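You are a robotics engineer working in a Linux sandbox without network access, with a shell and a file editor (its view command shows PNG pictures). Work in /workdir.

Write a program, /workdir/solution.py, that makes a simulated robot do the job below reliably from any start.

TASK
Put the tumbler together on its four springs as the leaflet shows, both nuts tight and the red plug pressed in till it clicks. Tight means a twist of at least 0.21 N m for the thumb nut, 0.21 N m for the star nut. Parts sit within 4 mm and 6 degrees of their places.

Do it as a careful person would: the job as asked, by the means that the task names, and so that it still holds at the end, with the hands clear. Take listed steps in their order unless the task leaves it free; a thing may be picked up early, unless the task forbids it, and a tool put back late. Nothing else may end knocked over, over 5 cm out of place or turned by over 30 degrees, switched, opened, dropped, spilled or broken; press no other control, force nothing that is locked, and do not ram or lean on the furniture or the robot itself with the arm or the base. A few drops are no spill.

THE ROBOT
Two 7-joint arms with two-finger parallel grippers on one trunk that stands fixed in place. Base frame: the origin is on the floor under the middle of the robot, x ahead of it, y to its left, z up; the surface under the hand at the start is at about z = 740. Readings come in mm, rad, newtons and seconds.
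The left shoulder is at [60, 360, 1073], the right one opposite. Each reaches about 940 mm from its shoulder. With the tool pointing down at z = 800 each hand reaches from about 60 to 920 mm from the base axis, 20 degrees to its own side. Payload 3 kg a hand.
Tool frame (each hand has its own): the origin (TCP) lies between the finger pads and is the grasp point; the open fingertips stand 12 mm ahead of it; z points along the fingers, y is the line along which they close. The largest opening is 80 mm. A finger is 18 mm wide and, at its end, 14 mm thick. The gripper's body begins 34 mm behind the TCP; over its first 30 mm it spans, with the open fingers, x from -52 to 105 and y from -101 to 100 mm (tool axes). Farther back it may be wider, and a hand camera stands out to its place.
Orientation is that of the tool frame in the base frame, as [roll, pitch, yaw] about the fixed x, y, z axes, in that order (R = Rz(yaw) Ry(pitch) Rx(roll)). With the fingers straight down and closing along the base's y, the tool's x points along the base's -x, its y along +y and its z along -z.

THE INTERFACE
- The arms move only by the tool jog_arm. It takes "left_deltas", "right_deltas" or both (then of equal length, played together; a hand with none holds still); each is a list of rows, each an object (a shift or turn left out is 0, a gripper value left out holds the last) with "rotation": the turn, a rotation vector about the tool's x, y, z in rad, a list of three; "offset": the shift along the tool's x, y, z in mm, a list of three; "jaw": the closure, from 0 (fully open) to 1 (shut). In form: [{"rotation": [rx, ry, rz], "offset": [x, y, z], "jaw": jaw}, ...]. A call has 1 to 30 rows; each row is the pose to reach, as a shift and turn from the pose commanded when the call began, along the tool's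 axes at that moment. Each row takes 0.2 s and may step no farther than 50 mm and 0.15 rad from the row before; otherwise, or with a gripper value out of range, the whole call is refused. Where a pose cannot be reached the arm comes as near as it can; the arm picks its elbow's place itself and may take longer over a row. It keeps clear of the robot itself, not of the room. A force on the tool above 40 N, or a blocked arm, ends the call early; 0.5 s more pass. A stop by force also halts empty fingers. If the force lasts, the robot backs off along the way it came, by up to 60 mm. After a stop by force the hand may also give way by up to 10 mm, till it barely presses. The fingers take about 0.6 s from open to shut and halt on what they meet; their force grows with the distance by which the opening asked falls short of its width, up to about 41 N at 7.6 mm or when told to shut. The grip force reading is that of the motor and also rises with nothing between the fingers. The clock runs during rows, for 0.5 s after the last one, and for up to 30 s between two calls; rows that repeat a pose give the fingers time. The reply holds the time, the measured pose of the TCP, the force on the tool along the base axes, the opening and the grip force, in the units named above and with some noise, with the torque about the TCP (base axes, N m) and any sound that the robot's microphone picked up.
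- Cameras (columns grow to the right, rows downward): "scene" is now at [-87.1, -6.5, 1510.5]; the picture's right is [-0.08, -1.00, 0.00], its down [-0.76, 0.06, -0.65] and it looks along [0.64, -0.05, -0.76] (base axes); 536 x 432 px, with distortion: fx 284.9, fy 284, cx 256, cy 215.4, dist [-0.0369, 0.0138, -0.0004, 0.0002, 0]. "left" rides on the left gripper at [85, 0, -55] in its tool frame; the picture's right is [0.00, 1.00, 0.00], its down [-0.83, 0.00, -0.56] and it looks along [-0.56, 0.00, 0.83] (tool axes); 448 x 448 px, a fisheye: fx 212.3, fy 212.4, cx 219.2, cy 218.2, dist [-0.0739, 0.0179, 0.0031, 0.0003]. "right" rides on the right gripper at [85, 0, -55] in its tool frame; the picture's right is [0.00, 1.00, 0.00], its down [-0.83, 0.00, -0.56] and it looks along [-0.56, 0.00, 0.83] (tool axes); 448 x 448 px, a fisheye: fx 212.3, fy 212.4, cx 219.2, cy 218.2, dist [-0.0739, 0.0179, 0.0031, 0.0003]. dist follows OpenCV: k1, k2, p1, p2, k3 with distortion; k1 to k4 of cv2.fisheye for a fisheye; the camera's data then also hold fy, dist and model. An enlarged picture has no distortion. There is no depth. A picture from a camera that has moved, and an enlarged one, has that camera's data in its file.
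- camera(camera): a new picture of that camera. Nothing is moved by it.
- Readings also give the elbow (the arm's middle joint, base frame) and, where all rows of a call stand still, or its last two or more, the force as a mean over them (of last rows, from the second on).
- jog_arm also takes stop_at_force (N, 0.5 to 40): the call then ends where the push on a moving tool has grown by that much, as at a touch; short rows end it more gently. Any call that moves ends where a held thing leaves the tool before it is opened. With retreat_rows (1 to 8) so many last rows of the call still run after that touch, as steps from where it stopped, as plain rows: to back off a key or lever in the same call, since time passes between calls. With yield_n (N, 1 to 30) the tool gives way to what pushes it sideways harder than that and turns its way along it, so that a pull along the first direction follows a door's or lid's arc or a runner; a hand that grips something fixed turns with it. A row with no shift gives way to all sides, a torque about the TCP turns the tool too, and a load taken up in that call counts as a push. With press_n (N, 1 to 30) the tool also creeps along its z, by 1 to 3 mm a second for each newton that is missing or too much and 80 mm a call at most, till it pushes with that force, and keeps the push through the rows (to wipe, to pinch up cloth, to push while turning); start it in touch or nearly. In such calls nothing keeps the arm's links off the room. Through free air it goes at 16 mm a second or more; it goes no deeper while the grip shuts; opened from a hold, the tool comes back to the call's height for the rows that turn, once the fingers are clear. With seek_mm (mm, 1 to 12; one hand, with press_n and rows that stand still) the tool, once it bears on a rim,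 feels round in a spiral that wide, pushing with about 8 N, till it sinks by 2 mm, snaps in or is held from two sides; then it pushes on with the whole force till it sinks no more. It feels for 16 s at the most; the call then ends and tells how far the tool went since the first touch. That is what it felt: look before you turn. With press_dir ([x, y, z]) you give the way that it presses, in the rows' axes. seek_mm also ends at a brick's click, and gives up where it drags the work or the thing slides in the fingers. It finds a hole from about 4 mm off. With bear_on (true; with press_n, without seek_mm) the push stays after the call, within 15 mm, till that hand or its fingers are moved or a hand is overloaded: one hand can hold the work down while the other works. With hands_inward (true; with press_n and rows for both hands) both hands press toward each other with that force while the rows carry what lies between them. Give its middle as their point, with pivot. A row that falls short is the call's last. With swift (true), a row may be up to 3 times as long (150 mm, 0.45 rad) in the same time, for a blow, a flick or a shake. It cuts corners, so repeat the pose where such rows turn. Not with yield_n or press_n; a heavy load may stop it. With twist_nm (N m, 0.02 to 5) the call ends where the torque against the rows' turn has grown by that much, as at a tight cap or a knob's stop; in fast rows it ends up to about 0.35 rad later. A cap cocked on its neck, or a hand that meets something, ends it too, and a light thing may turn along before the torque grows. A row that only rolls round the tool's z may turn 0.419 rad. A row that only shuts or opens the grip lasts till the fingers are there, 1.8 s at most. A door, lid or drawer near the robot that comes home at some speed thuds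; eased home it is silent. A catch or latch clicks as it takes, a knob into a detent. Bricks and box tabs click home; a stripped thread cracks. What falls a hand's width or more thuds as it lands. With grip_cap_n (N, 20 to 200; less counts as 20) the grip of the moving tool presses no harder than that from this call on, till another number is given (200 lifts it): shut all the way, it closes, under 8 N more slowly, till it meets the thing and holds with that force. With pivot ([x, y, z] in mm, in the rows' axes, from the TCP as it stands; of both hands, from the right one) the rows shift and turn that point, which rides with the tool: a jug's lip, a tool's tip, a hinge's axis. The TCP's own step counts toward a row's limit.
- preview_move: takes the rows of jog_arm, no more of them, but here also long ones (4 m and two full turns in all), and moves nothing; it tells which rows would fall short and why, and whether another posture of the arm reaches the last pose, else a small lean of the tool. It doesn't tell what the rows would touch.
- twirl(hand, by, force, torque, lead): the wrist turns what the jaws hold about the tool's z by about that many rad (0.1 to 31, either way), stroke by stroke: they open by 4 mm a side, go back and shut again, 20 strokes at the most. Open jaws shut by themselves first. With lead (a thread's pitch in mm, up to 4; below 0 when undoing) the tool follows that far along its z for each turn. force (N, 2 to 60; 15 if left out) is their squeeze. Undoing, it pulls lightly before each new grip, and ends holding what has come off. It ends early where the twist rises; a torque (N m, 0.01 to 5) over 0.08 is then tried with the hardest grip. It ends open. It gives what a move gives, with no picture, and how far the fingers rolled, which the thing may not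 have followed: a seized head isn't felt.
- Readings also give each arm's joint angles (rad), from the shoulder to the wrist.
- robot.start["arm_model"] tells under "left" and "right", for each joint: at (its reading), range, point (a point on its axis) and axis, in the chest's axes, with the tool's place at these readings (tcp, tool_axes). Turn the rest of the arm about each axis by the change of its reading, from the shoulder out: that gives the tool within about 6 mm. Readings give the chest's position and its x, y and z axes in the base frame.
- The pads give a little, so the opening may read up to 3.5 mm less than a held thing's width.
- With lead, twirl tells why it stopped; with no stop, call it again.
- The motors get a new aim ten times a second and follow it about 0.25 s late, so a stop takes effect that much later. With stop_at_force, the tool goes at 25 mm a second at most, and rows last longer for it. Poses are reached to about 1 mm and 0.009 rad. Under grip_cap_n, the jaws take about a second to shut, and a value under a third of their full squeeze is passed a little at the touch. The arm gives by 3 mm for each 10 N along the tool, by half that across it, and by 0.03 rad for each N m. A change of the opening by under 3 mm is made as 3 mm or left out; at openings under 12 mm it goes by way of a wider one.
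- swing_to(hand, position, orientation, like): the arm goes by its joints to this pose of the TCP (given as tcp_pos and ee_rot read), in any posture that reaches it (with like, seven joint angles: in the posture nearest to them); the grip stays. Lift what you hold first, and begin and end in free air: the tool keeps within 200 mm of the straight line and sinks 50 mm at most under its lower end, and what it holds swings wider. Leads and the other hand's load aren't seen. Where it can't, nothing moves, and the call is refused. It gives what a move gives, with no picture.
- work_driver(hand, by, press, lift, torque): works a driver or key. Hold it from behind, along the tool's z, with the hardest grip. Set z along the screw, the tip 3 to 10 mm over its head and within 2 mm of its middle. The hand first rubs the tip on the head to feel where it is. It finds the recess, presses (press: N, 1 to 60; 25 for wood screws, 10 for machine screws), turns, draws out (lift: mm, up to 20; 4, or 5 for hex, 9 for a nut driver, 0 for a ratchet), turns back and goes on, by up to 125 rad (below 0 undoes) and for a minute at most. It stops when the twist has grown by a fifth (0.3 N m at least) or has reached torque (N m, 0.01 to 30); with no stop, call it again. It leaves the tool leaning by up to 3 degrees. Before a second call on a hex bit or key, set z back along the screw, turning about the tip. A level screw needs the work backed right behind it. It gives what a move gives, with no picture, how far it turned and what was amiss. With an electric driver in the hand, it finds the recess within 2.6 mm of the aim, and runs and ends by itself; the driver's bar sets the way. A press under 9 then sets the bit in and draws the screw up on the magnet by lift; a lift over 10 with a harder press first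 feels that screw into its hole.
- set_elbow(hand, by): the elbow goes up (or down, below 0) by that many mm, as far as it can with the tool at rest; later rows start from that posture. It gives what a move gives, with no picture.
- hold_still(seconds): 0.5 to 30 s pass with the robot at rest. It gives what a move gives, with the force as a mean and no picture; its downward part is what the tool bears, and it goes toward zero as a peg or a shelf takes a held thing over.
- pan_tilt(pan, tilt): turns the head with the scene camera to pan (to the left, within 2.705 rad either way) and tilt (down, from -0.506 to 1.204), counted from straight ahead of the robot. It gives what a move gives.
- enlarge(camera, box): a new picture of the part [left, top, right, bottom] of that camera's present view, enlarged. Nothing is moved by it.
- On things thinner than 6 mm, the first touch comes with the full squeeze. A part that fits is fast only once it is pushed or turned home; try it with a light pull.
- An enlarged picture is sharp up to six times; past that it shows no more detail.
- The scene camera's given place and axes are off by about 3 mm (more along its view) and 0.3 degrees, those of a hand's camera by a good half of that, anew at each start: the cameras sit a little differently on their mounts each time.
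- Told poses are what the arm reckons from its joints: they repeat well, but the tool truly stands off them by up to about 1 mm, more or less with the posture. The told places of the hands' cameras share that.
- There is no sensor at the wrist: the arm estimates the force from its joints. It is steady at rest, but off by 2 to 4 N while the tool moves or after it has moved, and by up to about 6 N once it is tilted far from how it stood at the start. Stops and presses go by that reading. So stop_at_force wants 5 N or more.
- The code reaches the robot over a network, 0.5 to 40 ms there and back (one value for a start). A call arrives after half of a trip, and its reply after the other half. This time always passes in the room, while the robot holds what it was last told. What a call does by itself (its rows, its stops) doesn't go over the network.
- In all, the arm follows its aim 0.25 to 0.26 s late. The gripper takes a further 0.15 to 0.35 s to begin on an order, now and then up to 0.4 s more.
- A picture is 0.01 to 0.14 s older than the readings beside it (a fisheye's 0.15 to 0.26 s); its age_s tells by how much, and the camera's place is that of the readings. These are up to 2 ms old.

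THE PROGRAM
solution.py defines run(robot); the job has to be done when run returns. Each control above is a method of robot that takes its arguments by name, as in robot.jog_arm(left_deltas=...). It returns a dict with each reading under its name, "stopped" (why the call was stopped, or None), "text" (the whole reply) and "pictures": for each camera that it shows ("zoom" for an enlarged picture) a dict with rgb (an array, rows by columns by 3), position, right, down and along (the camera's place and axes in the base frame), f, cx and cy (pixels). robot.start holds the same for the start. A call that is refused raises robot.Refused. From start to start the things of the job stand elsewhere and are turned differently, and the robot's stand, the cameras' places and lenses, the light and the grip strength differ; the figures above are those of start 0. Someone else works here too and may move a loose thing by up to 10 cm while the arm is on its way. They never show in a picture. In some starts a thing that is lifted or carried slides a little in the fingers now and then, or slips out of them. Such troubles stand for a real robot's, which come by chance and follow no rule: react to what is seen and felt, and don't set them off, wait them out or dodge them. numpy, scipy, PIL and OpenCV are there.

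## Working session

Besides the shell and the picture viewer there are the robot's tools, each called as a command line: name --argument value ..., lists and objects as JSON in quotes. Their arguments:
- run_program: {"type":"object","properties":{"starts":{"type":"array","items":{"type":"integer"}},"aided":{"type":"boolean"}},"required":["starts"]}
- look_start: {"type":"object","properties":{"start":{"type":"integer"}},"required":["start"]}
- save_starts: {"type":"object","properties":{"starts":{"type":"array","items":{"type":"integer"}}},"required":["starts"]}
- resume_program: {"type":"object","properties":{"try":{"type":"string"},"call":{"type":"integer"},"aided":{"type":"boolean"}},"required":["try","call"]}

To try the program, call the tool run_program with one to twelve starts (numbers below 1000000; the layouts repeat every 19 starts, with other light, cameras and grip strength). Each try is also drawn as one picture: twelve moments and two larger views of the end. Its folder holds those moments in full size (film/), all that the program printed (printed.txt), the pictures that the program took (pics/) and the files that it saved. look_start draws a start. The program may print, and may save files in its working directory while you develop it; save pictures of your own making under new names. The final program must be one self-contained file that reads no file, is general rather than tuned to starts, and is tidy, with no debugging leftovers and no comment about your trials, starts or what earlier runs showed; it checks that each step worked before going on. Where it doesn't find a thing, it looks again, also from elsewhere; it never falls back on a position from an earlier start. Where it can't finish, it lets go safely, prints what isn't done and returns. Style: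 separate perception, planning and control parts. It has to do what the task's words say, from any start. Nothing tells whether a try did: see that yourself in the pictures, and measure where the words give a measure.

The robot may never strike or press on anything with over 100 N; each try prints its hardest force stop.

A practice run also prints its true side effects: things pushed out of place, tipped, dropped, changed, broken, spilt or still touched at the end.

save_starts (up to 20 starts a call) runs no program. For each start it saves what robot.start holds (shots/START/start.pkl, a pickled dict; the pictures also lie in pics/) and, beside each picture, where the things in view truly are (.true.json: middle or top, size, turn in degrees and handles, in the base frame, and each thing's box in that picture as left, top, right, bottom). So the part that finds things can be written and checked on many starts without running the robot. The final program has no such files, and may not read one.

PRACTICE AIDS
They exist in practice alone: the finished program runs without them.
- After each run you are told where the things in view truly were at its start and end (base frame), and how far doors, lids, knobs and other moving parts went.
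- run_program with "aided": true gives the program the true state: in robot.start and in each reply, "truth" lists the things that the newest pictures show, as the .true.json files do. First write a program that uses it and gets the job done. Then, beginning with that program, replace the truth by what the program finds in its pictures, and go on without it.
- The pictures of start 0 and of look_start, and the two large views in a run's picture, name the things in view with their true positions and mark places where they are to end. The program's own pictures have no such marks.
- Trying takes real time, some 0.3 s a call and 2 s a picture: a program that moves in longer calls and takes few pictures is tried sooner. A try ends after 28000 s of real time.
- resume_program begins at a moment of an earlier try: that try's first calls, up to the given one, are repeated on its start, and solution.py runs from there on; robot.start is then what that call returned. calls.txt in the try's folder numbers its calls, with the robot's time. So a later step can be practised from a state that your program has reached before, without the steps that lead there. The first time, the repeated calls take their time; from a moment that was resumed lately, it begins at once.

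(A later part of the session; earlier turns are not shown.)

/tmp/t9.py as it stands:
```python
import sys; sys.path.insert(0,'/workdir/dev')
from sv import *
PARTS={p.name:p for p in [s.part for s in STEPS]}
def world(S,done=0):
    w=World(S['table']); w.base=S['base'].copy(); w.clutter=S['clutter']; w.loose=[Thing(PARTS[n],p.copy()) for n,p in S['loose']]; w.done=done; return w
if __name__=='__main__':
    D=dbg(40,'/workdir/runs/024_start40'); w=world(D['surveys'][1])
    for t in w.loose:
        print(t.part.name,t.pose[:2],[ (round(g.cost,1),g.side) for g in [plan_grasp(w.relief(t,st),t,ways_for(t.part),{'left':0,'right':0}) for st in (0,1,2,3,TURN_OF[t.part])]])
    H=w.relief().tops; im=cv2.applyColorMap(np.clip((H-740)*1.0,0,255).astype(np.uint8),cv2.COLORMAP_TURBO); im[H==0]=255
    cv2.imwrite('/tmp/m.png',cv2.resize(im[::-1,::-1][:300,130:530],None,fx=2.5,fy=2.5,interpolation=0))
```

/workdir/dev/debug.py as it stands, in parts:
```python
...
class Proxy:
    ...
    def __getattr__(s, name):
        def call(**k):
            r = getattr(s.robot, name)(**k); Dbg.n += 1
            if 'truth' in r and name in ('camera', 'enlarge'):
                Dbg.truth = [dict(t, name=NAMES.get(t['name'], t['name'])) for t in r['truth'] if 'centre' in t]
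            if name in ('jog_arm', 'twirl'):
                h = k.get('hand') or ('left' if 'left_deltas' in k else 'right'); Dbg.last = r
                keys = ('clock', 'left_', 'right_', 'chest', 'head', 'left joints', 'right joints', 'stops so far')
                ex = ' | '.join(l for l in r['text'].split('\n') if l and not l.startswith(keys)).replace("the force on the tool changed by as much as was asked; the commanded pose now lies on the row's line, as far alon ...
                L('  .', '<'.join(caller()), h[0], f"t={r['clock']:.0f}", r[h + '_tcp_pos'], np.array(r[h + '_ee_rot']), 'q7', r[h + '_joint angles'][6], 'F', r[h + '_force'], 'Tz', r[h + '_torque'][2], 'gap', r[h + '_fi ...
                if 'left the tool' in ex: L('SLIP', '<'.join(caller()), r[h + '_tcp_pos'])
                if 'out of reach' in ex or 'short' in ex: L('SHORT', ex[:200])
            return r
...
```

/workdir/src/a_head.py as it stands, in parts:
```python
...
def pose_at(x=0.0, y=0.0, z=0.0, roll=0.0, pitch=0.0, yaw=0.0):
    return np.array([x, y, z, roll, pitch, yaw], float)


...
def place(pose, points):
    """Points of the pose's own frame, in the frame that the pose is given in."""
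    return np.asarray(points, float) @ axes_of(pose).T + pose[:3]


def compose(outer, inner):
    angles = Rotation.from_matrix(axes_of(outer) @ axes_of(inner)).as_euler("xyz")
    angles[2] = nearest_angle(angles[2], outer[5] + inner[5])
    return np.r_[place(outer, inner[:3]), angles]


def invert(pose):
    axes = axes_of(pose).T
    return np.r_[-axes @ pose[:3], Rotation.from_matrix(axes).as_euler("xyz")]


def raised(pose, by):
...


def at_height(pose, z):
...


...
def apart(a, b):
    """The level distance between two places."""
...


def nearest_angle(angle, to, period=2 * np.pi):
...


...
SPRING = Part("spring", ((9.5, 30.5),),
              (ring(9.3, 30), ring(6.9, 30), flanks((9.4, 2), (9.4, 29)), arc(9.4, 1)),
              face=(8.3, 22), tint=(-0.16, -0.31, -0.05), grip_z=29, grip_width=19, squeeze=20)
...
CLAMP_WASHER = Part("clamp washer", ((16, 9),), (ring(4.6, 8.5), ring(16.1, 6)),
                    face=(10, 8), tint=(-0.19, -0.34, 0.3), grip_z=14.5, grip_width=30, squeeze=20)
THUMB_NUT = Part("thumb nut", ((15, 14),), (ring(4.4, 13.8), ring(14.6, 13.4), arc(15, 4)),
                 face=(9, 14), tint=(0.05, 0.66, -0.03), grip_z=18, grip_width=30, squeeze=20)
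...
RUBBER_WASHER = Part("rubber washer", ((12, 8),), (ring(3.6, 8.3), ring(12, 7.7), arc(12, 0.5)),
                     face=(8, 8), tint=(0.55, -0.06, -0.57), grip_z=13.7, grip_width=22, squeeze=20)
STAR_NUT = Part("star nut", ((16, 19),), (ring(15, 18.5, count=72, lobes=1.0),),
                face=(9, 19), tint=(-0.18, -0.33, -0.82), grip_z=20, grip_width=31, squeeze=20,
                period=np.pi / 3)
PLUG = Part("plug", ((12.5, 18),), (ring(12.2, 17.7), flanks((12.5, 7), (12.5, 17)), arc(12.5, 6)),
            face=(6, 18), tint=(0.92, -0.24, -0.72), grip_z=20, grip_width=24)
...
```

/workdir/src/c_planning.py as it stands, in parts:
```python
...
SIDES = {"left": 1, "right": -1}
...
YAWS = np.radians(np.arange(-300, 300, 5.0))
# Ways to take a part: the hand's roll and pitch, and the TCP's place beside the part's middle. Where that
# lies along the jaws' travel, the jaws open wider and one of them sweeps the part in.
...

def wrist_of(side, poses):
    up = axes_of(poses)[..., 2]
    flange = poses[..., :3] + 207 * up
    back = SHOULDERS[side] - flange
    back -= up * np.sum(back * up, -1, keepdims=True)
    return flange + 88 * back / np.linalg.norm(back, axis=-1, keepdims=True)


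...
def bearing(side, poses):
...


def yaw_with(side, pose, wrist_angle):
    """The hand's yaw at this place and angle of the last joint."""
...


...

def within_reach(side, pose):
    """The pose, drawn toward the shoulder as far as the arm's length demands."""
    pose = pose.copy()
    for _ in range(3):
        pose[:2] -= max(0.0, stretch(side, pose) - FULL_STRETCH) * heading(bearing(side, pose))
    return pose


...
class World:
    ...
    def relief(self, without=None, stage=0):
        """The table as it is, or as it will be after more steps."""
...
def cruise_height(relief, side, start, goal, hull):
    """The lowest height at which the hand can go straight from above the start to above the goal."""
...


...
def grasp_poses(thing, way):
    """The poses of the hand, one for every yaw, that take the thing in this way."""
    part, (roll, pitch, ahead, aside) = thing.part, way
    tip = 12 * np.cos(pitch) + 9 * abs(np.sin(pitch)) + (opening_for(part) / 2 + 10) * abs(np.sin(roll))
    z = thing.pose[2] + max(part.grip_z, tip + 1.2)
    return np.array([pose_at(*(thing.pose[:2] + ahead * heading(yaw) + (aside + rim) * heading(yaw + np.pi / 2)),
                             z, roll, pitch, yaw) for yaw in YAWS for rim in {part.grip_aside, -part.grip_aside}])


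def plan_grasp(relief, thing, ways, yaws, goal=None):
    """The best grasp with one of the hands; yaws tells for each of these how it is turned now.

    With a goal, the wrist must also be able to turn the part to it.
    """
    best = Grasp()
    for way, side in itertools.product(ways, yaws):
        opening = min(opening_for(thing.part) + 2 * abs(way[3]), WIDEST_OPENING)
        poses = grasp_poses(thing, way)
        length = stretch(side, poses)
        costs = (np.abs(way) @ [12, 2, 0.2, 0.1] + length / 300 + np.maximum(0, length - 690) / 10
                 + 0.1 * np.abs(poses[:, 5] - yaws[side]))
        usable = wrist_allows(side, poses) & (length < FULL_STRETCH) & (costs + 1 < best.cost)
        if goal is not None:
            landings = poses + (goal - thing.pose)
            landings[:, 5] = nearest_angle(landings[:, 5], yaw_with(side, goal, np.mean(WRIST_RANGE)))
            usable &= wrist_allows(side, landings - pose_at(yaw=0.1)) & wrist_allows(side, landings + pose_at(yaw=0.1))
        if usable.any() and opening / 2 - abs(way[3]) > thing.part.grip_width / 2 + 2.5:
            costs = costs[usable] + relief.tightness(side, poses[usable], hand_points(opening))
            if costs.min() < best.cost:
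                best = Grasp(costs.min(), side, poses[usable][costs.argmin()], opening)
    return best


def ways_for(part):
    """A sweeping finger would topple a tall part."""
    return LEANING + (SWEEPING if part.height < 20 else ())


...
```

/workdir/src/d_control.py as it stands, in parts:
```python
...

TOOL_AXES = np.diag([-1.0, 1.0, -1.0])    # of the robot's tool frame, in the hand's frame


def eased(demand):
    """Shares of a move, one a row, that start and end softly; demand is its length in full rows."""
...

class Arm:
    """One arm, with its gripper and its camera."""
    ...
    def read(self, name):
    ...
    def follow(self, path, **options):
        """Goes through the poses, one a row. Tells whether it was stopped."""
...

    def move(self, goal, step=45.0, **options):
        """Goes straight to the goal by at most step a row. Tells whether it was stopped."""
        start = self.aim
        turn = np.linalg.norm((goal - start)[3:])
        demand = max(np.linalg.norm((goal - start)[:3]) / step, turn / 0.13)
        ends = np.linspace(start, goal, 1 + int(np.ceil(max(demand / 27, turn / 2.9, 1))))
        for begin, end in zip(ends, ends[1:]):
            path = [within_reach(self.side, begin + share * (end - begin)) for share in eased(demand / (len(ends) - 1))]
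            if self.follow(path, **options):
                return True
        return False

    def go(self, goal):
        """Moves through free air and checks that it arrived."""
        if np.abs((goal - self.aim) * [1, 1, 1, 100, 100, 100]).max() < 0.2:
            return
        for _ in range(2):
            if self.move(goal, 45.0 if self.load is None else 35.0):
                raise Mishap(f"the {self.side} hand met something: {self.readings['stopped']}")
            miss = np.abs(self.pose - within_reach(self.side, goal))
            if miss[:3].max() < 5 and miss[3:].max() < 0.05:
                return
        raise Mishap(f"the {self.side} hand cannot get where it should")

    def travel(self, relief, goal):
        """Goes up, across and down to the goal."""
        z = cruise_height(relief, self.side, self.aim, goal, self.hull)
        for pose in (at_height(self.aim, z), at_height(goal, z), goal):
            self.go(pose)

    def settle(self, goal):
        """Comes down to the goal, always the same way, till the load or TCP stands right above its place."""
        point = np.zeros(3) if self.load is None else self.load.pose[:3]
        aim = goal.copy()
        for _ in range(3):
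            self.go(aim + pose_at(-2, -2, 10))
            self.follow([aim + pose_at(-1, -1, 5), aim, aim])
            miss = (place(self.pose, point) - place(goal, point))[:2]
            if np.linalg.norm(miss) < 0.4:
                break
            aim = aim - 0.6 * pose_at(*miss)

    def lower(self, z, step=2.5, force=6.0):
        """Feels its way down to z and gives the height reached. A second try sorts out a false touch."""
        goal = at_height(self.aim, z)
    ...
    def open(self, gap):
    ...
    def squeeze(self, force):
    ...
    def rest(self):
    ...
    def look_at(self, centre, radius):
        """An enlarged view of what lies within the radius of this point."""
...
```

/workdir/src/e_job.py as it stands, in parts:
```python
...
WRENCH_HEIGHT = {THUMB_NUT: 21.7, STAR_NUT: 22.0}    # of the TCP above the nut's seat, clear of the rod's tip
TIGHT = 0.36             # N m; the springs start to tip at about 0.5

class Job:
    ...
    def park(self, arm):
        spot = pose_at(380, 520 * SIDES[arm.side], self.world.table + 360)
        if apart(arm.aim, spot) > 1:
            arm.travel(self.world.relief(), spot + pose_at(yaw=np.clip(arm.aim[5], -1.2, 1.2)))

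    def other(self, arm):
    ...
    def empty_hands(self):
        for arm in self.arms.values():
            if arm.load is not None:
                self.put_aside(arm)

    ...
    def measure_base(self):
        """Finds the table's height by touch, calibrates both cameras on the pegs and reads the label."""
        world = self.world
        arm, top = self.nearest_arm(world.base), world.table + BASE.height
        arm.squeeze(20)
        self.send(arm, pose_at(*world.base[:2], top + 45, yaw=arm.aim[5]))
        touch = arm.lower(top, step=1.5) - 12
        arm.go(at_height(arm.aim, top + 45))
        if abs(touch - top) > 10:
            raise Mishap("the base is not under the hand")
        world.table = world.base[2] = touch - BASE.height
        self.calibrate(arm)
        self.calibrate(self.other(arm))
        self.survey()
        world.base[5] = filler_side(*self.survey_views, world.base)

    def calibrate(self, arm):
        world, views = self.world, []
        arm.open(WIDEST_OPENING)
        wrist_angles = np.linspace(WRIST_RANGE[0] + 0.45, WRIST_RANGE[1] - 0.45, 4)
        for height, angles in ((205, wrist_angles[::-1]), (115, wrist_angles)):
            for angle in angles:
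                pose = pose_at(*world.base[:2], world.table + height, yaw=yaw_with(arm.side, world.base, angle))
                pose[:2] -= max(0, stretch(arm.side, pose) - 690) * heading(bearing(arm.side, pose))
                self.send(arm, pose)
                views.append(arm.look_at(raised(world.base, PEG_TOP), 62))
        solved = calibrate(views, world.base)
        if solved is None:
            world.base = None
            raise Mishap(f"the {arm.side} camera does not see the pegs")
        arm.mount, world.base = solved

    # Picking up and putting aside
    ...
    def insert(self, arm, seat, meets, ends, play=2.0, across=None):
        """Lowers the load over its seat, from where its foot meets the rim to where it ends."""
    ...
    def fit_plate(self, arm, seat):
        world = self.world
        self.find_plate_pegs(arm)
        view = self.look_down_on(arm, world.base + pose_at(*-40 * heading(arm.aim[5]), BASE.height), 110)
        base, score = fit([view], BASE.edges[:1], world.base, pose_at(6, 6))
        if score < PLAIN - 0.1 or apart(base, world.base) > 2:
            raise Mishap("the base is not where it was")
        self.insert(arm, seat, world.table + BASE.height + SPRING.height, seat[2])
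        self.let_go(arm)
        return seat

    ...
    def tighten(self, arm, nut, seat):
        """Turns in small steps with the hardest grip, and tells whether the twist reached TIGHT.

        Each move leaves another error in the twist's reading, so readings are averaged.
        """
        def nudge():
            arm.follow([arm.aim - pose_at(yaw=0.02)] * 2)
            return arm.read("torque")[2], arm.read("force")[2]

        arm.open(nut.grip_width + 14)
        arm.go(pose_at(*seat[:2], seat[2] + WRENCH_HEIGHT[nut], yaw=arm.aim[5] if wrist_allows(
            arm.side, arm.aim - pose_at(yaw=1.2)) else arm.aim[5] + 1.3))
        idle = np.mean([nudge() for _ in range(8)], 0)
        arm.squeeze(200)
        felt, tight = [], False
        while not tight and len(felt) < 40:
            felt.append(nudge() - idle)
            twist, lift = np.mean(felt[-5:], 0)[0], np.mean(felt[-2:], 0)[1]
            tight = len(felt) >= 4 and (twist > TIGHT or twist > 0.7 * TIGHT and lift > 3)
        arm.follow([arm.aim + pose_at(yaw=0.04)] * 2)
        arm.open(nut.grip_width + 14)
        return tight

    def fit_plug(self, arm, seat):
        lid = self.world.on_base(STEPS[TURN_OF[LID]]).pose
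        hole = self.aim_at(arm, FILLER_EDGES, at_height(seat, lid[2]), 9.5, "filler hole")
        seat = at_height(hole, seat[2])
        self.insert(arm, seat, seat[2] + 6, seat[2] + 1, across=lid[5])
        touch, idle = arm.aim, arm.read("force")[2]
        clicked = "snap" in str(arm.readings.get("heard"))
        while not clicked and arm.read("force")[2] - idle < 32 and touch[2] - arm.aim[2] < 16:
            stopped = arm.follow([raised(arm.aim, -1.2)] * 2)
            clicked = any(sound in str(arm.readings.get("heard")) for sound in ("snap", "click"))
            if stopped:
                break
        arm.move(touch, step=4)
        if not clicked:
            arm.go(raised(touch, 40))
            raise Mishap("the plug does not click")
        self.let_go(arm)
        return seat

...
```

```bash
cd /workdir; cat > dev/ed.py <<'EOF'
def sub(f,a,b,n=1):
    f='/workdir/'+f; s=open(f).read(); assert s.count(a)>=1,(f,a); open(f,'w').write(s.replace(a,b) if n==0 else s.replace(a,b,n))
def between(f,a,b,new):
    f='/workdir/'+f; s=open(f).read(); i=s.index(a); j=s.index(b,i); open(f,'w').write(s[:i]+new+s[j:])
EOF
python - <<'EOF'
import sys; sys.path.insert(0,'/workdir/dev')
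from ed import *
between('src/d_control.py','    def move(self, goal','    def go(self','''    def move(self, goal, step=45.0, **options):
        """Goes straight to the goal by at most step a row. Tells whether it was stopped."""
        def demand(end):
            return max(np.linalg.norm((end - self.aim)[:3]) / step, np.linalg.norm((end - self.aim)[3:]) / 0.13)

        calls = int(np.ceil(max(demand(goal) / 27, np.linalg.norm((goal - self.aim)[3:]) / 2.9, 1)))
        for end in np.linspace(self.aim, goal, 1 + calls)[1:]:
            path = [within_reach(self.side, self.aim + share * (end - self.aim)) for share in eased(demand(end))]
            if self.follow(path[:30], **options):
                return True
        return False

''')
between('src/d_control.py','    def travel(self','    def settle(self','''    def travel(self, relief, goal):
        """Goes up, across and down to the goal."""
        if abs(self.read("joint angles")[2]) > (0.9 if self.load is None else 2.0):
            self.move(at_height(self.aim, max(self.aim[2], relief.table + SWING_HEIGHT)))
            self.straighten()
        z = cruise_height(relief, self.side, self.aim, goal, self.hull)
        for pose in (at_height(self.aim, z), at_height(goal, z), goal):
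            self.go(pose)

    def straighten(self):
        """Brings the elbow back on top. Left alone it drifts round till the shoulder is at its stop."""
        try:
            self.readings = self.robot.swing_to(
                hand=self.side, position=self.read("tcp_pos").tolist(), orientation=self.read("ee_rot").tolist(),
                like=elbow_up(self.side, self.pose, self.read("joint angles")))
        except self.robot.Refused:
            self.readings = self.robot.set_elbow(hand=self.side, by=200)
        self.aim = self.pose

''')
sub('src/d_control.py','''frame, in the hand's frame
''','''frame, in the hand's frame
SWING_HEIGHT = 350.0                      # above the table, for moves that do not keep to a straight line
''')
sub('src/c_planning.py','''def within_reach(''','''def elbow_up(side, pose, joints):
    """Roughly the joint angles that hold the hand at this pose with the whole arm in one upright plane."""
    toward = bearing(side, pose)
    return [-SIDES[side] * toward, joints[1] * np.cos(joints[2]), 0.0, joints[3], 0.0, joints[5],
            SIDES[side] * (pose[5] - toward)]


def within_reach(''')
between('src/c_planning.py','# Ways to take a part','def wrist_of','''# Ways to take a part: the hand's roll and pitch, and how far the TCP stands ahead of, beside and above its
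# usual place. Where it stands beside, the jaws open wider and one of them sweeps the part in.
UPRIGHT = ((0.0, 0.0, 0.0, 0.0, 0.0),)
PITCHES = np.radians([0, -8, 8, -16, 16, -22, 24, -28, 32, 40])
LEANING = tuple(itertools.product(np.radians([0, -5, 5]), PITCHES, (0.0, -5.0, 5.0), (0.0,), (0.0,)))
SWEEPING = tuple(itertools.product((0.0,), PITCHES, (0.0, -5.0, 5.0), (-12.0, 12.0, -22.0, 22.0), (0.0,)))
BY_THE_TOP = tuple(way[:4] + (7.0,) for way in LEANING)


''')
sub('src/c_planning.py','(roll, pitch, ahead, aside) = thing.part, way','(roll, pitch, ahead, aside, above) = thing.part, way')
sub('src/c_planning.py','max(part.grip_z, tip + 1.2)','max(part.grip_z + above, tip + 1.2)')
sub('src/c_planning.py','[12, 2, 0.2, 0.1]','[12, 2, 0.2, 0.1, 0.3]')
sub('src/c_planning.py','return LEANING + (SWEEPING if part.height < 20 else ())','return LEANING + (SWEEPING if part.height < 20 else BY_THE_TOP if part is SPRING else ())')
sub('src/a_head.py','grip_z=14.5','grip_z=13.7')
sub('src/e_job.py','pose_at(380, 520 * SIDES','pose_at(560, 560 * SIDES')
sub('src/e_job.py','''        for arm in self.arms.values():
            arm.go(at_height(arm.aim, max(arm.aim[2], world.table + 330)))
''','''        for arm in self.arms.values():
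            arm.move(at_height(arm.aim, max(arm.aim[2], world.table + 330)))
''')
sub('src/e_job.py','''        self.calibrate(arm)
        self.calibrate(self.other(arm))
''','''        world.base = self.calibrate(arm)
        self.calibrate(self.other(arm))
''')
sub('src/e_job.py','''        arm.mount, world.base = solved
''','''        arm.mount, base = solved
        return base
''')
sub('src/e_job.py','''    def calibrate(self, arm):
''','''    def calibrate(self, arm):
        """Finds where the arm's camera truly sits. Gives the base's pose as it sees it."""
''')
sub('src/e_job.py','apart(base, world.base) > 2:','apart(base, world.base) > 4.5:')
between('src/e_job.py','        felt, tight = [], False','        arm.follow([arm.aim + pose_at(yaw=0.04)] * 2)','''        felt, tight = [], False
        while not tight and len(felt) < 45:
            felt.append(nudge() - idle)
            twist, lift = np.mean(felt[-10:], 0)[0], np.mean(felt[-4:], 0)[1]
            tight = len(felt) >= 12 and (twist > TIGHT or twist > 0.75 * TIGHT and lift > 2.5)
''')
sub('src/e_job.py','TIGHT = 0.36             # N m; the springs start to tip at about 0.5','TIGHT = 0.33             # N m; a little more, and the plate starts to lift out of the springs')
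sub('src/e_job.py','arm.move(touch, step=4)','arm.move(at_height(touch, arm.pose[2]), step=4)')
sub('dev/debug.py',"""'q7', r[h + '_joint angles'][6]""","""'q', np.array(r[h + '_joint angles'])[[0, 1, 2, 6]]""")
sub('dev/debug.py',"if name in ('jog_arm', 'twirl'):","if name in ('jog_arm', 'twirl', 'swing_to', 'set_elbow'):")
EOF
python dev/build.py; python /tmp/t9.py | head -1
cat > dev/p2.py <<'EOF'
np.set_printoptions(precision=0, suppress=True, linewidth=220)
def run(robot):
    import pickle
    log = open('log.txt', 'w'); pics = []
    T = {t['name']: t for t in robot.start['truth'] if 'centre' in t}
    names = [n for n in ('thumb nut', 'filler plug', 'star nut', 'clamp washer') if n in T]
    def room(n): return min(apart(T[n]['centre'], T[m]['centre']) for m in ('tumbler base', 'shaker plate', 'tumbler bowl')) - max(0, T[n]['centre'][0] - 740) * 3
    name = max(names, key=room); part = {'thumb nut': THUMB_NUT, 'filler plug': PLUG, 'star nut': STAR_NUT, 'clamp washer': CLAMP_WASHER}[name]
    c = np.array(T[name]['centre']); arm = Arm(robot, 'left' if c[1] > 0 else 'right')
    big = min(('tumbler base', 'shaker plate', 'tumbler bowl'), key=lambda m: apart(T[m]['centre'], c)); d = np.array(T[big]['centre']) - c
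    yaw = nearest_angle(np.arctan2(d[1], d[0]), yaw_with(arm.side, c, -0.8))
    def st():
        arm.rest(); v = arm.look_at(compose(arm.pose, pose_at(z=-8)), 30); r = robot.camera(camera=arm.side)
        t = next((t for t in r['truth'] if t['name'] == name), None)
        if t is None: return None
        pics.append((v.picture, arm.mount.origin, arm.mount.axes, arm.pose, t))
        print(arm.pose, arm.gap, place(invert(arm.pose), t['centre']), t['tilt'], t['yaw'], file=log); return t
    out = ''
    arm.open(50); arm.move(pose_at(*c[:2], 900, yaw=yaw))
    for k in range(5):
        home = pose_at(*c[:2], 740 + part.grip_z, yaw=yaw)
        arm.move(raised(home, 40)); arm.lower(home[2], 5); arm.squeeze(part.squeeze); t = st(); a = place(invert(arm.pose), t['centre'])
        for g in (raised(home, 25), raised(home, 130), raised(home, 130) + pose_at(-80, 0), raised(home, 130), raised(home, 25)):
            arm.move(g, 35); t = st()
            if arm.gap < 15: out += f' DROP@{arm.pose[2] - home[2]:.0f}/tilt{t and t["tilt"]}'; break
            b = place(invert(arm.pose), t['centre'])
            if np.abs(b - a).max() > 1.6 or t['tilt'] > 3: out += f' slide{b - a}/{t["tilt"]}'; a = b
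        if arm.gap > 15: arm.lower(home[2])
        arm.open(50); arm.move(raised(home, 100)); t = st()
        if t is None or t['tilt'] > 20: break
        c = np.array(t['centre']); out += ' .'
    print(name, out); pickle.dump(pics, open('pics.pkl', 'wb'))
EOF
python dev/build.py p2
```

```text
spring [855.51  79.4 ] [(np.float64(12.6), 'left'), (np.float64(12.6), 'left'), (np.float64(12.6), 'left'), (np.float64(12.6), 'left'), (np.float64(12.6), 'left')]
```

```bash
cd /workdir; ls; ls dev; wc -l src/*.py; ls -d tries/* 2>/dev/null | tail -20
```

```text
dev
pics
runs
shots
solution.py
src
start0
build.py
c1.py
debug.py
e1.py
e10.py
e11.py
e2.py
e3.py
e4.py
e5.py
e6.py
e7.py
e8.py
e9.py
ed.py
fit0.py
ld.py
lib0.py
mont.py
moved.py
offline.py
old.py
p1.py
p2.py
rect.py
sh.py
slides.py
sol.py
sv.py
t1.py
t2.py
t3.py
t4.py
t5.py
  184 src/a_head.py
  299 src/b_perception.py
  273 src/c_planning.py
  163 src/d_control.py
  428 src/e_job.py
 1347 total
```

```bash
cd /workdir; cat src/a_head.py src/b_perception.py
```

```text
"""Puts the vibratory tumbler together, in the order that its leaflet shows.

The file has five parts: the parts list, perception, planning, control and the job itself.
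Lengths are in mm, angles in rad. A pose is [x, y, z, roll, pitch, yaw]. A part's frame has its
origin in the middle of its foot. A hand's frame has its origin at the TCP, z toward the wrist,
y along the jaws' travel and x away from the camera: with no roll or pitch the fingers point down.
"""
import itertools
from dataclasses import dataclass

import cv2
import numpy as np
from scipy import ndimage, optimize
from scipy.spatial.transform import Rotation


class Mishap(Exception):
    """A step went wrong in a way that a fresh look may mend."""


class Failure(Exception):
    """The job cannot be finished."""


def pose_at(x=0.0, y=0.0, z=0.0, roll=0.0, pitch=0.0, yaw=0.0):
    return np.array([x, y, z, roll, pitch, yaw], float)


def axes_of(pose):
    return Rotation.from_euler("xyz", pose[..., 3:]).as_matrix()


def place(pose, points):
    """Points of the pose's own frame, in the frame that the pose is given in."""
    return np.asarray(points, float) @ axes_of(pose).T + pose[:3]


def compose(outer, inner):
    angles = Rotation.from_matrix(axes_of(outer) @ axes_of(inner)).as_euler("xyz")
    angles[2] = nearest_angle(angles[2], outer[5] + inner[5])
    return np.r_[place(outer, inner[:3]), angles]


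def invert(pose):
    axes = axes_of(pose).T
    return np.r_[-axes @ pose[:3], Rotation.from_matrix(axes).as_euler("xyz")]


def raised(pose, by):
    return pose + pose_at(z=by)


def at_height(pose, z):
    return raised(pose, z - pose[2])


def heading(angle):
    return np.array([np.cos(angle), np.sin(angle)])


def apart(a, b):
    """The level distance between two places."""
    return float(np.hypot(a[0] - b[0], a[1] - b[1]))


def nearest_angle(angle, to, period=2 * np.pi):
    return angle + period * np.round((to - angle) / period)


# ---------------------------------------------------------------------------------------------
# The parts list
# ---------------------------------------------------------------------------------------------
# An edge takes the camera's place in the part's frame and gives points and their tangents.

def ring(radius, z, at=(0, 0), count=40, lobes=0.0):
    """A level circle that is seen all round; lobes is the depth of a six-fold ripple."""
    angles = np.linspace(0, 2 * np.pi, count, endpoint=False)

    def curve(a):
        r = radius + lobes * np.cos(6 * a)
        return np.c_[at[0] + r * np.cos(a), at[1] + r * np.sin(a), np.full(count, z)]

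    traced = curve(angles), curve(angles + 0.01) - curve(angles - 0.01)
    return lambda eye: traced


def arc(radius, z, count=20):
    """The side of a low circle that faces the camera; it is hidden from straight above."""
    def trace(eye):
        shown = count if np.hypot(*eye[:2]) > radius + 15 else 0
        a = np.arctan2(eye[1], eye[0]) + np.linspace(-1.2, 1.2, shown)
        return np.c_[radius * np.cos(a), radius * np.sin(a), np.full(shown, z)], np.c_[-np.sin(a), np.cos(a), 0 * a]
    return trace


def flanks(low, high, at=(0, 0), count=8):
    """The two outlines of a round wall between the circles low and high, each (radius, z)."""
    def trace(eye):
        shown = count if apart(eye, at) > high[0] + 15 else 0
        toward = np.arctan2(eye[1] - at[1], eye[0] - at[0])
        ends = np.array([[[*(at + radius * heading(toward + side)), z] for radius, z in (low, high)]
                         for side in (np.pi / 2, -np.pi / 2)])
        return (np.linspace(ends[:, 0], ends[:, 1], shown).reshape(-1, 3),
                np.tile(ends[:, 1] - ends[:, 0], (shown, 1)))
    return trace


@dataclass(frozen=True, eq=False)
class Part:
    name: str
    bulk: tuple            # (radius, top) of the cylinders that enclose it, the widest first
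    edges: tuple           # what a camera sees of it from above
    face: tuple            # (radius, z) of a circle on which its colour shows
    tint: tuple            # log red/green, green/blue and brightness there, less the table's
    grip_z: float = 0.0    # the TCP above its foot
    grip_width: float = 0.0
    grip_aside: float = 0.0
    squeeze: float = 200.0
    period: float = 0.0    # the turn after which it looks the same; 0 if it is round

    @property
    def radius(self):
        return self.bulk[0][0]

    @property
    def height(self):
        return self.bulk[-1][1]


PEGS = [42 * heading(np.pi / 4 + k * np.pi / 2) for k in range(4)]
PEG_TOP = 73.0
FILLER = (40.0, 0.0)
ROD_TOP = 112.0

BASE = Part("base", ((70, 60),),
            (ring(67.5, 58.5, count=60), *(ring(3.5, PEG_TOP, at, 16) for at in PEGS)),
            face=(58, 60), tint=(0.03, 0.8, 0.3), period=np.pi / 2)
SPRING = Part("spring", ((9.5, 30.5),),
              (ring(9.3, 30), ring(6.9, 30), flanks((9.4, 2), (9.4, 29)), arc(9.4, 1)),
              face=(8.3, 22), tint=(-0.16, -0.31, -0.05), grip_z=29, grip_width=19, squeeze=20)
PLATE = Part("plate", ((58, 14), (8, 45), (4, ROD_TOP)),
             (ring(58.1, 14.2, count=80), flanks((3, 75), (3, 110))),
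             face=(40, 14), tint=(-0.2, -0.35, 0.3), grip_z=100, grip_width=6)
BOWL = Part("bowl", ((68.5, 60),),
            (ring(68.2, 59.8, count=60), ring(64.6, 59.8, count=60), ring(16.2, 34.8), ring(8.7, 34.8)),
            face=(40, 20), tint=(-0.55, -0.92, -0.7), grip_z=63, grip_width=4.5, grip_aside=66.4)
CLAMP_WASHER = Part("clamp washer", ((16, 9),), (ring(4.6, 8.5), ring(16.1, 6)),
                    face=(10, 8), tint=(-0.19, -0.34, 0.3), grip_z=13.7, grip_width=30, squeeze=20)
THUMB_NUT = Part("thumb nut", ((15, 14),), (ring(4.4, 13.8), ring(14.6, 13.4), arc(15, 4)),
                 face=(9, 14), tint=(0.05, 0.66, -0.03), grip_z=18, grip_width=30, squeeze=20)
LID = Part("lid", ((71, 10), (13, 23.5)),
           (ring(71, 9.5, count=60), ring(12.8, 22.5), ring(3.4, 23.4, count=20), ring(8.7, 9.5, FILLER)),
           face=(58, 9), tint=(-0.2, -0.36, 0.45), grip_z=22.5, grip_width=25.5, period=2 * np.pi)
RUBBER_WASHER = Part("rubber washer", ((12, 8),), (ring(3.6, 8.3), ring(12, 7.7), arc(12, 0.5)),
                     face=(8, 8), tint=(0.55, -0.06, -0.57), grip_z=13.7, grip_width=22, squeeze=20)
STAR_NUT = Part("star nut", ((16, 19),), (ring(15, 18.5, count=72, lobes=1.0),),
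                face=(9, 19), tint=(-0.18, -0.33, -0.82), grip_z=20, grip_width=31, squeeze=20,
                period=np.pi / 3)
PLUG = Part("plug", ((12.5, 18),), (ring(12.2, 17.7), flanks((12.5, 7), (12.5, 17)), arc(12.5, 6)),
            face=(6, 18), tint=(0.92, -0.24, -0.72), grip_z=20, grip_width=24)

PEG = Part("peg", ((6.5, PEG_TOP),), (ring(3.5, PEG_TOP, count=24),), face=(0, PEG_TOP), tint=(0, 0, 0))
ROD_EDGES = (ring(2.2, ROD_TOP, count=24), ring(3, ROD_TOP - 1, count=24))
FILLER_EDGES = (ring(8.7, 9.5),)
PLATE_UNDERSIDE = (ring(58.1, 9, count=60),
                   *(edge for at in PEGS for edge in (flanks((6, 9), (6, 5), at, 4), flanks((6, 5), (3.3, 0), at, 5),
                                                      ring(3.3, 0, at, 8))))
LABEL_Z, LABEL_TURN = 25.0, -np.pi / 2   # the label's middle on the base's wall, seen from the filler's side


@dataclass(eq=False)
class Thing:
    """A part and where it is."""
    part: Part
    pose: np.ndarray


# The leaflet's steps: each part with its seat in the base's frame.
STEPS = (*(Thing(SPRING, pose_at(*at, 60)) for at in PEGS), Thing(PLATE, pose_at(z=80.5)), Thing(BOWL, pose_at(z=95)),
         Thing(CLAMP_WASHER, pose_at(z=130)), Thing(THUMB_NUT, pose_at(z=139)), Thing(LID, pose_at(z=149.8)),
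         Thing(RUBBER_WASHER, pose_at(z=172.5)), Thing(STAR_NUT, pose_at(z=181)), Thing(PLUG, pose_at(*FILLER, 153)))
TURN_OF = {step.part: k for k, step in enumerate(STEPS)}     # the last step that takes such a part


# ---------------------------------------------------------------------------------------------
# Perception
# ---------------------------------------------------------------------------------------------

CELL = 2.0
GRID = np.stack(np.meshgrid(np.arange(220, 1060, CELL), np.arange(-660, 660, CELL), indexing="ij"), -1)
LOW, TALLEST = 35.0, 270.0
TINT_SPREAD = np.array([0.25, 0.45, 0.8])
WORST_MISMATCH = 2.2


def cells_of(points):
    index = np.round((points[..., :2] - GRID[0, 0]) / CELL).astype(int)
    return tuple(np.clip(index[..., k], 0, GRID.shape[k] - 1) for k in (0, 1))


def distances_from(centre):
    return np.hypot(GRID[..., 0] - centre[0], GRID[..., 1] - centre[1])


def sample(image, pixels, order=1):
    return ndimage.map_coordinates(image, [pixels[..., 1], pixels[..., 0]], order=order)


@dataclass
class Mount:
    """Where a camera sits in its hand's frame. The rows of axes are right, down and along."""
    origin: np.ndarray
    axes: np.ndarray

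    def adjusted(self, change):
        return Mount(self.origin + change[:3], self.axes @ Rotation.from_rotvec(change[3:]).as_matrix().T)


class View:
    """A picture, with the pose of the hand whose camera took it."""

    def __init__(self, picture, hand, mount):
        self.picture, self.hand, self.mount = picture, hand, mount
        self.origin = place(hand, mount.origin)
        self.axes = mount.axes @ axes_of(hand).T
        self._gradients = {}
        self._tints = None

    def project(self, points):
        lens = self.picture
        x, y, z = np.moveaxis((np.asarray(points, float) - self.origin) @ self.axes.T, -1, 0)
        if lens.get("model") == "fisheye":
            off_axis = np.hypot(x, y) + 1e-9
            angle = np.arctan2(off_axis, z)
            gain = angle * np.polyval([*lens["dist"][::-1], 1], angle ** 2) / off_axis
        else:
            gain = 1 / np.maximum(z, 1e-3)
        return np.stack([lens["f"] * gain * x + lens["cx"], lens.get("fy", lens["f"]) * gain * y + lens["cy"]], -1)

    def scale(self, point):
        """Pixels per mm at this point."""
        return float(np.linalg.norm(self.project(point + self.axes[0]) - self.project(point)))

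    def slant(self, point):
        """The angle between the vertical and the line of sight to this point."""
        return float(np.arctan2(apart(self.origin, point), self.origin[2] - point[2]))

    @property
    def tints(self):
        """Log red/green, green/blue and green: a change of light only shifts these."""
        if self._tints is None:
            logs = np.log(cv2.GaussianBlur(self.picture["rgb"].astype(np.float32), (0, 0), 0.7) + 4)
            self._tints = np.dstack([logs[..., 0] - logs[..., 1], logs[..., 1] - logs[..., 2], logs[..., 1]])
        return self._tints

    def tints_at(self, points):
        """The tints of those of the points that lie in the picture."""
        pixels = np.round(self.project(points)).astype(int).reshape(-1, 2)
        pixels = pixels[((pixels >= 0) & (pixels < self.tints.shape[1::-1])).all(1)]
        return self.tints[pixels[:, 1], pixels[:, 0]]

    def support(self, points, tangents, blur):
        """How plainly, from 0 to 1, the picture has an edge along the tangent at each point."""
        blur = round(max(blur, 0.8), 1)
        if blur not in self._gradients:
            image = self.picture["rgb"].astype(np.float32)
            image = cv2.GaussianBlur(image / image.mean(), (0, 0), blur) * 1.25 * blur
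            gx, gy = cv2.Sobel(image, -1, 1, 0, ksize=1), cv2.Sobel(image, -1, 0, 1, ksize=1)
            self._gradients[blur] = (gx * gx - gy * gy).mean(2), 2 * (gx * gy).mean(2)
        pixels = self.project(points)
        tx, ty = np.moveaxis(self.project(points + 0.01 * tangents) - pixels, -1, 0)
        straight, diagonal = (sample(image, pixels) for image in self._gradients[blur])
        energy = (straight * (ty * ty - tx * tx) - 2 * diagonal * tx * ty) / (tx * tx + ty * ty + 1e-18)
        contrast = np.sqrt(np.maximum(energy, 0))
        return contrast / (contrast + 0.12)


def trace(edges, pose, eye):
    """The points and tangents of a part's edges at this pose, as they show from the eye."""
    axes = axes_of(pose)
    traced = [edge((eye - pose[:3]) @ axes) for edge in edges]
    points, tangents = (np.vstack(arrays) @ axes.T for arrays in zip(*traced))
    return points + pose[:3], tangents


def best_on_grid(views, edges, centre, offsets, blur):
    """The pose, among the centre plus all combinations of offsets, that the views support best."""
    shifts = np.array(list(itertools.product(*offsets[:3])))
    best = centre, -1.0
    for turn in itertools.product(*offsets[3:]):
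        pose = centre + np.r_[0, 0, 0, turn]
        scores = np.zeros(len(shifts))
        for view in views:
            points, tangents = trace(edges, pose, view.origin)
            scores += view.support(points + shifts[:, None], tangents, blur * view.scale(centre[:3])).mean(1)
        if scores.max() / len(views) > best[1]:
            best = pose + np.r_[shifts[scores.argmax()], 0, 0, 0], float(scores.max() / len(views))
    return best


def fit(views, edges, guess, span, coarse=0.8, fine=0.25):
    """Searches within span of the guess for the pose at which the edges show. Gives pose and score.

    coarse and fine are the blur, in mm, of the first search and of the last refinement.
    """
    lever = np.linalg.norm(trace(edges, pose_at(), np.array([1.0, 0, 1]))[0], axis=1).mean()
    unit = np.r_[np.ones(3), np.full(3, 1 / lever)]
    counts = np.ceil(span / (1.2 * coarse * unit)).astype(int)
    pose, score = best_on_grid(views, edges, guess,
                               [np.linspace(-s, s, 2 * n + 1) for s, n in zip(span, counts)], coarse)
    for blur, step in ((coarse, coarse / 2), (2 * fine, fine), (fine, fine / 2), (fine, fine / 6)):
        offsets = [np.array([0, -step, step]) * u if s else [0.0] for s, u in zip(span, unit)]
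        for _ in range(8):
            previous = pose
            pose, score = best_on_grid(views, edges, pose, offsets, min(blur, coarse))
            if np.allclose(pose, previous) or (np.abs(pose - guess) > 1.2 * span + 1e-9).any():
                break
    return pose, score


def locate(views, part, guess, reach, coarse=0.8):
    """Finds an upright part at the guess's height. A part that is not round may have any turn."""
    if part.radius > 40:
        guess = fit(views, part.edges[:1], guess, pose_at(reach, reach), max(coarse, reach / 15))[0]
        reach = 3.0
    return fit(views, part.edges, guess, pose_at(reach, reach, yaw=part.period / 2), coarse)


def circle(centre, radius, count=32):
    return ring(radius, 0, count=count)(None)[0] + centre[:3]


def tint_error(view, part, pose, table_tint):
    """How far the colour at this pose is from the part's; up to about 1 for the part itself."""
    seen = view.tints_at(circle(raised(pose, part.face[1]), part.face[0]))
    if len(seen) < 8:
        return np.inf
    return float(np.linalg.norm((np.median(seen, 0) - table_tint - part.tint) / TINT_SPREAD))


def table_tint(view, table):
    """The table's colour: the commonest one in front of the robot."""
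    spots = GRID[60:280:3, 180:480:3].reshape(-1, 2)
    seen = view.tints_at(np.c_[spots, np.full(len(spots), table)])
    tint = np.median(seen, 0)
    return np.median(seen[np.abs(seen - tint)[:, :2].max(1) < 0.15], 0)


def bare_table(view, tint):
    """The pixels that show nothing but the table."""
    hue = tint[:2] / np.linalg.norm(tint[:2])
    strength = view.tints[..., :2] @ hue / np.linalg.norm(tint[:2])
    stray = view.tints[..., :2] @ [hue[1], -hue[0]]
    shade = view.tints[..., 2] - tint[2]
    mask = (strength > 0.55) & (strength < 1.6) & (np.abs(stray) < 0.11) & (shade > -1.1) & (shade < 0.4)
    labels, _ = ndimage.label(ndimage.binary_erosion(mask, np.ones((3, 3))))
    return (np.bincount(labels.ravel()) > 600)[labels] & (labels > 0)


def carve(views, tints, table):
    """The height above the table up to which each cell may be taken: no view sees the table through it."""
    masks = [bare_table(view, tint).astype(np.uint8) for view, tint in zip(views, tints)]
    heights = np.zeros(GRID.shape[:2], np.float32)
    taken = np.ones(GRID.shape[:2], bool)
    for z in np.arange(5, TALLEST, 10):
        points = np.c_[GRID[taken], np.full(taken.sum(), table + z)]
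        taken[taken] = ~np.any([sample(mask, view.project(points), 0) for view, mask in zip(views, masks)], 0)
        heights[taken] = z + 10
    return trimmed(heights)


def trimmed(heights):
    """Carving leaves a peak over every wide thing. Those in front are taken down; a leaflet behind leans back."""
    rows, beyond = np.arange(len(heights))[:, None], 2 * len(heights)
    before = CELL * (rows - np.maximum.accumulate(np.where(heights > 0, -beyond, rows), 0))
    behind = CELL * (np.minimum.accumulate(np.where(heights > 0, beyond, rows)[::-1], 0)[::-1] - rows)
    wide, in_front = before + behind > 170, GRID[..., 0] + behind < 780
    peak = 1.5 * CELL * ndimage.distance_transform_edt(heights > 0)
    slope = np.minimum(1.95 * before, TALLEST)
    return np.select([ndimage.maximum_filter(wide & in_front, 9), wide & (before < 150), wide],
                     [np.minimum(heights, LOW), slope, heights],
                     np.clip(heights - peak, np.minimum(heights, LOW), None)).astype(np.float32)


def footprints(heights):
    """The middle and the radius of every round spot that stands on the table."""
    inside = ndimage.distance_transform_edt(ndimage.binary_fill_holes(heights > 0) & ~wide_gaps(heights)) * CELL
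    smooth = ndimage.gaussian_filter(inside, 1.0)
    peaks = (smooth == ndimage.maximum_filter(smooth, 11)) & (inside > 3.5) & (inside < 95)
    return list(zip(GRID[peaks], inside[peaks]))


def wide_gaps(heights):
    labels, _ = ndimage.label(heights == 0)
    return (np.bincount(labels.ravel()) > 150)[labels] & (labels > 0)


def mismatch(views, tints, part, pose, radius):
    """How badly a footprint of this radius suits the part, and the part's pose there."""
    size_error = abs(radius - part.radius) / (4 + 0.12 * part.radius)
    if size_error > 2.5:
        return np.inf, pose
    steepest = sorted(zip(views, tints), key=lambda sight: sight[0].slant(pose))[:3]

    def colour_error(at):
        return np.median([tint_error(view, part, at, tint) for view, tint in steepest])

    if colour_error(pose) > 2.5:
        return np.inf, pose
    pose, score = locate([view for view, _ in steepest], part, pose, 4 + 0.1 * part.radius, coarse=1.5)
    return colour_error(pose) + 0.3 * size_error + 4 * (0.6 - score), pose


def identify(views, tints, spots, wanted, doubted):
    """Shares the footprints out among the wanted (part, height of its foot); None where none suits.

    The doubted things did not stand a closer look, and are taken only for want of better ones.
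    """
    suits = {(part, z): [mismatch(views, tints, part, pose_at(*centre, z), radius) for centre, radius in spots]
             for part, z in set(wanted)}
    costs = np.array([[min(cost, WORST_MISMATCH) for cost, _ in suits[kind]] for kind in wanted])
    for thing in doubted:
        meant = np.outer([part is thing.part for part, _ in wanted], [apart(thing.pose, at) < 15 for at, _ in spots])
        costs[meant] += 0.7 * (WORST_MISMATCH - costs[meant])
    found = [None] * len(wanted)
    for k, spot in zip(*optimize.linear_sum_assignment(costs)):
        if costs[k, spot] < WORST_MISMATCH:
            found[k] = Thing(wanted[k][0], suits[wanted[k]][spot][1])
    return found


def erase(heights, thing):
    """Takes a known part's own trace out of the carved heights."""
    distance = distances_from(thing.pose)
    labels, _ = ndimage.label(heights > 0)
    own = np.isin(labels, labels[distance < thing.part.radius]) & (labels > 0)
    alone = own.any() and distance[own].max() < thing.part.radius + 35
    heights[own if alone else distance < thing.part.radius + 8] = 0


def filler_side(views, tints, base):
    """The base's yaw, counted toward the side on which the lid's filler hole belongs.

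    The pegs leave four choices, and the label on the wall tells them apart.
    """
    yellowness = []
    for yaw in base[5] + np.arange(4) * np.pi / 2:
        seen = []
        for view, tint in zip(views, tints):
            for angle in yaw + LABEL_TURN + np.linspace(-0.4, 0.4, 9):
                point = np.r_[base[:2] + BASE.radius * heading(angle), base[2] + LABEL_Z]
                sight = (view.origin - point) / np.linalg.norm(view.origin - point)
                if sight[:2] @ heading(angle) > 0.15:
                    seen += [colour[1] - tint[1] for colour in view.tints_at(point)]
        yellowness.append(np.percentile(seen, 75) if seen else 0.1)
    return nearest_angle(base[5] + np.argmin(yellowness) * np.pi / 2, 0.0)


def calibrate(views, base):
    """The camera's true mount and the base's pose, from views of the pegs at several turns of the hand."""
    sightings = []
    for view in views:
        near = fit([view], BASE.edges[1:], base, pose_at(8, 8, yaw=0.06))[0]
        near = fit([view], BASE.edges[1:], near, pose_at(2, 2, 4, yaw=0.01))[0]
        for at in PEGS:
            peg, score = fit([view], PEG.edges, compose(near, pose_at(*at)), pose_at(0.8, 0.8), 0.5)
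            if score > 0.3:
                sightings.append((view, at, view.project(raised(peg, PEG_TOP)[:3]), view.scale(peg[:3])))
    if len(sightings) < 2 * len(views):
        return None

    def solved(change):
        return views[0].mount.adjusted(change[:6]), base + pose_at(*change[6:8], yaw=change[8])

    def errors(change):
        mount, pose = solved(change)
        misses = [(View(view.picture, view.hand, mount).project(place(pose, [*at, PEG_TOP])) - pixel) / scale
                  for view, at, pixel, scale in sightings]
        return np.r_[np.ravel(misses) / 0.2, change[:3] / 3, change[3:6] / 0.004]

    return solved(optimize.least_squares(errors, np.zeros(9), loss="soft_l1", x_scale="jac").x)
```

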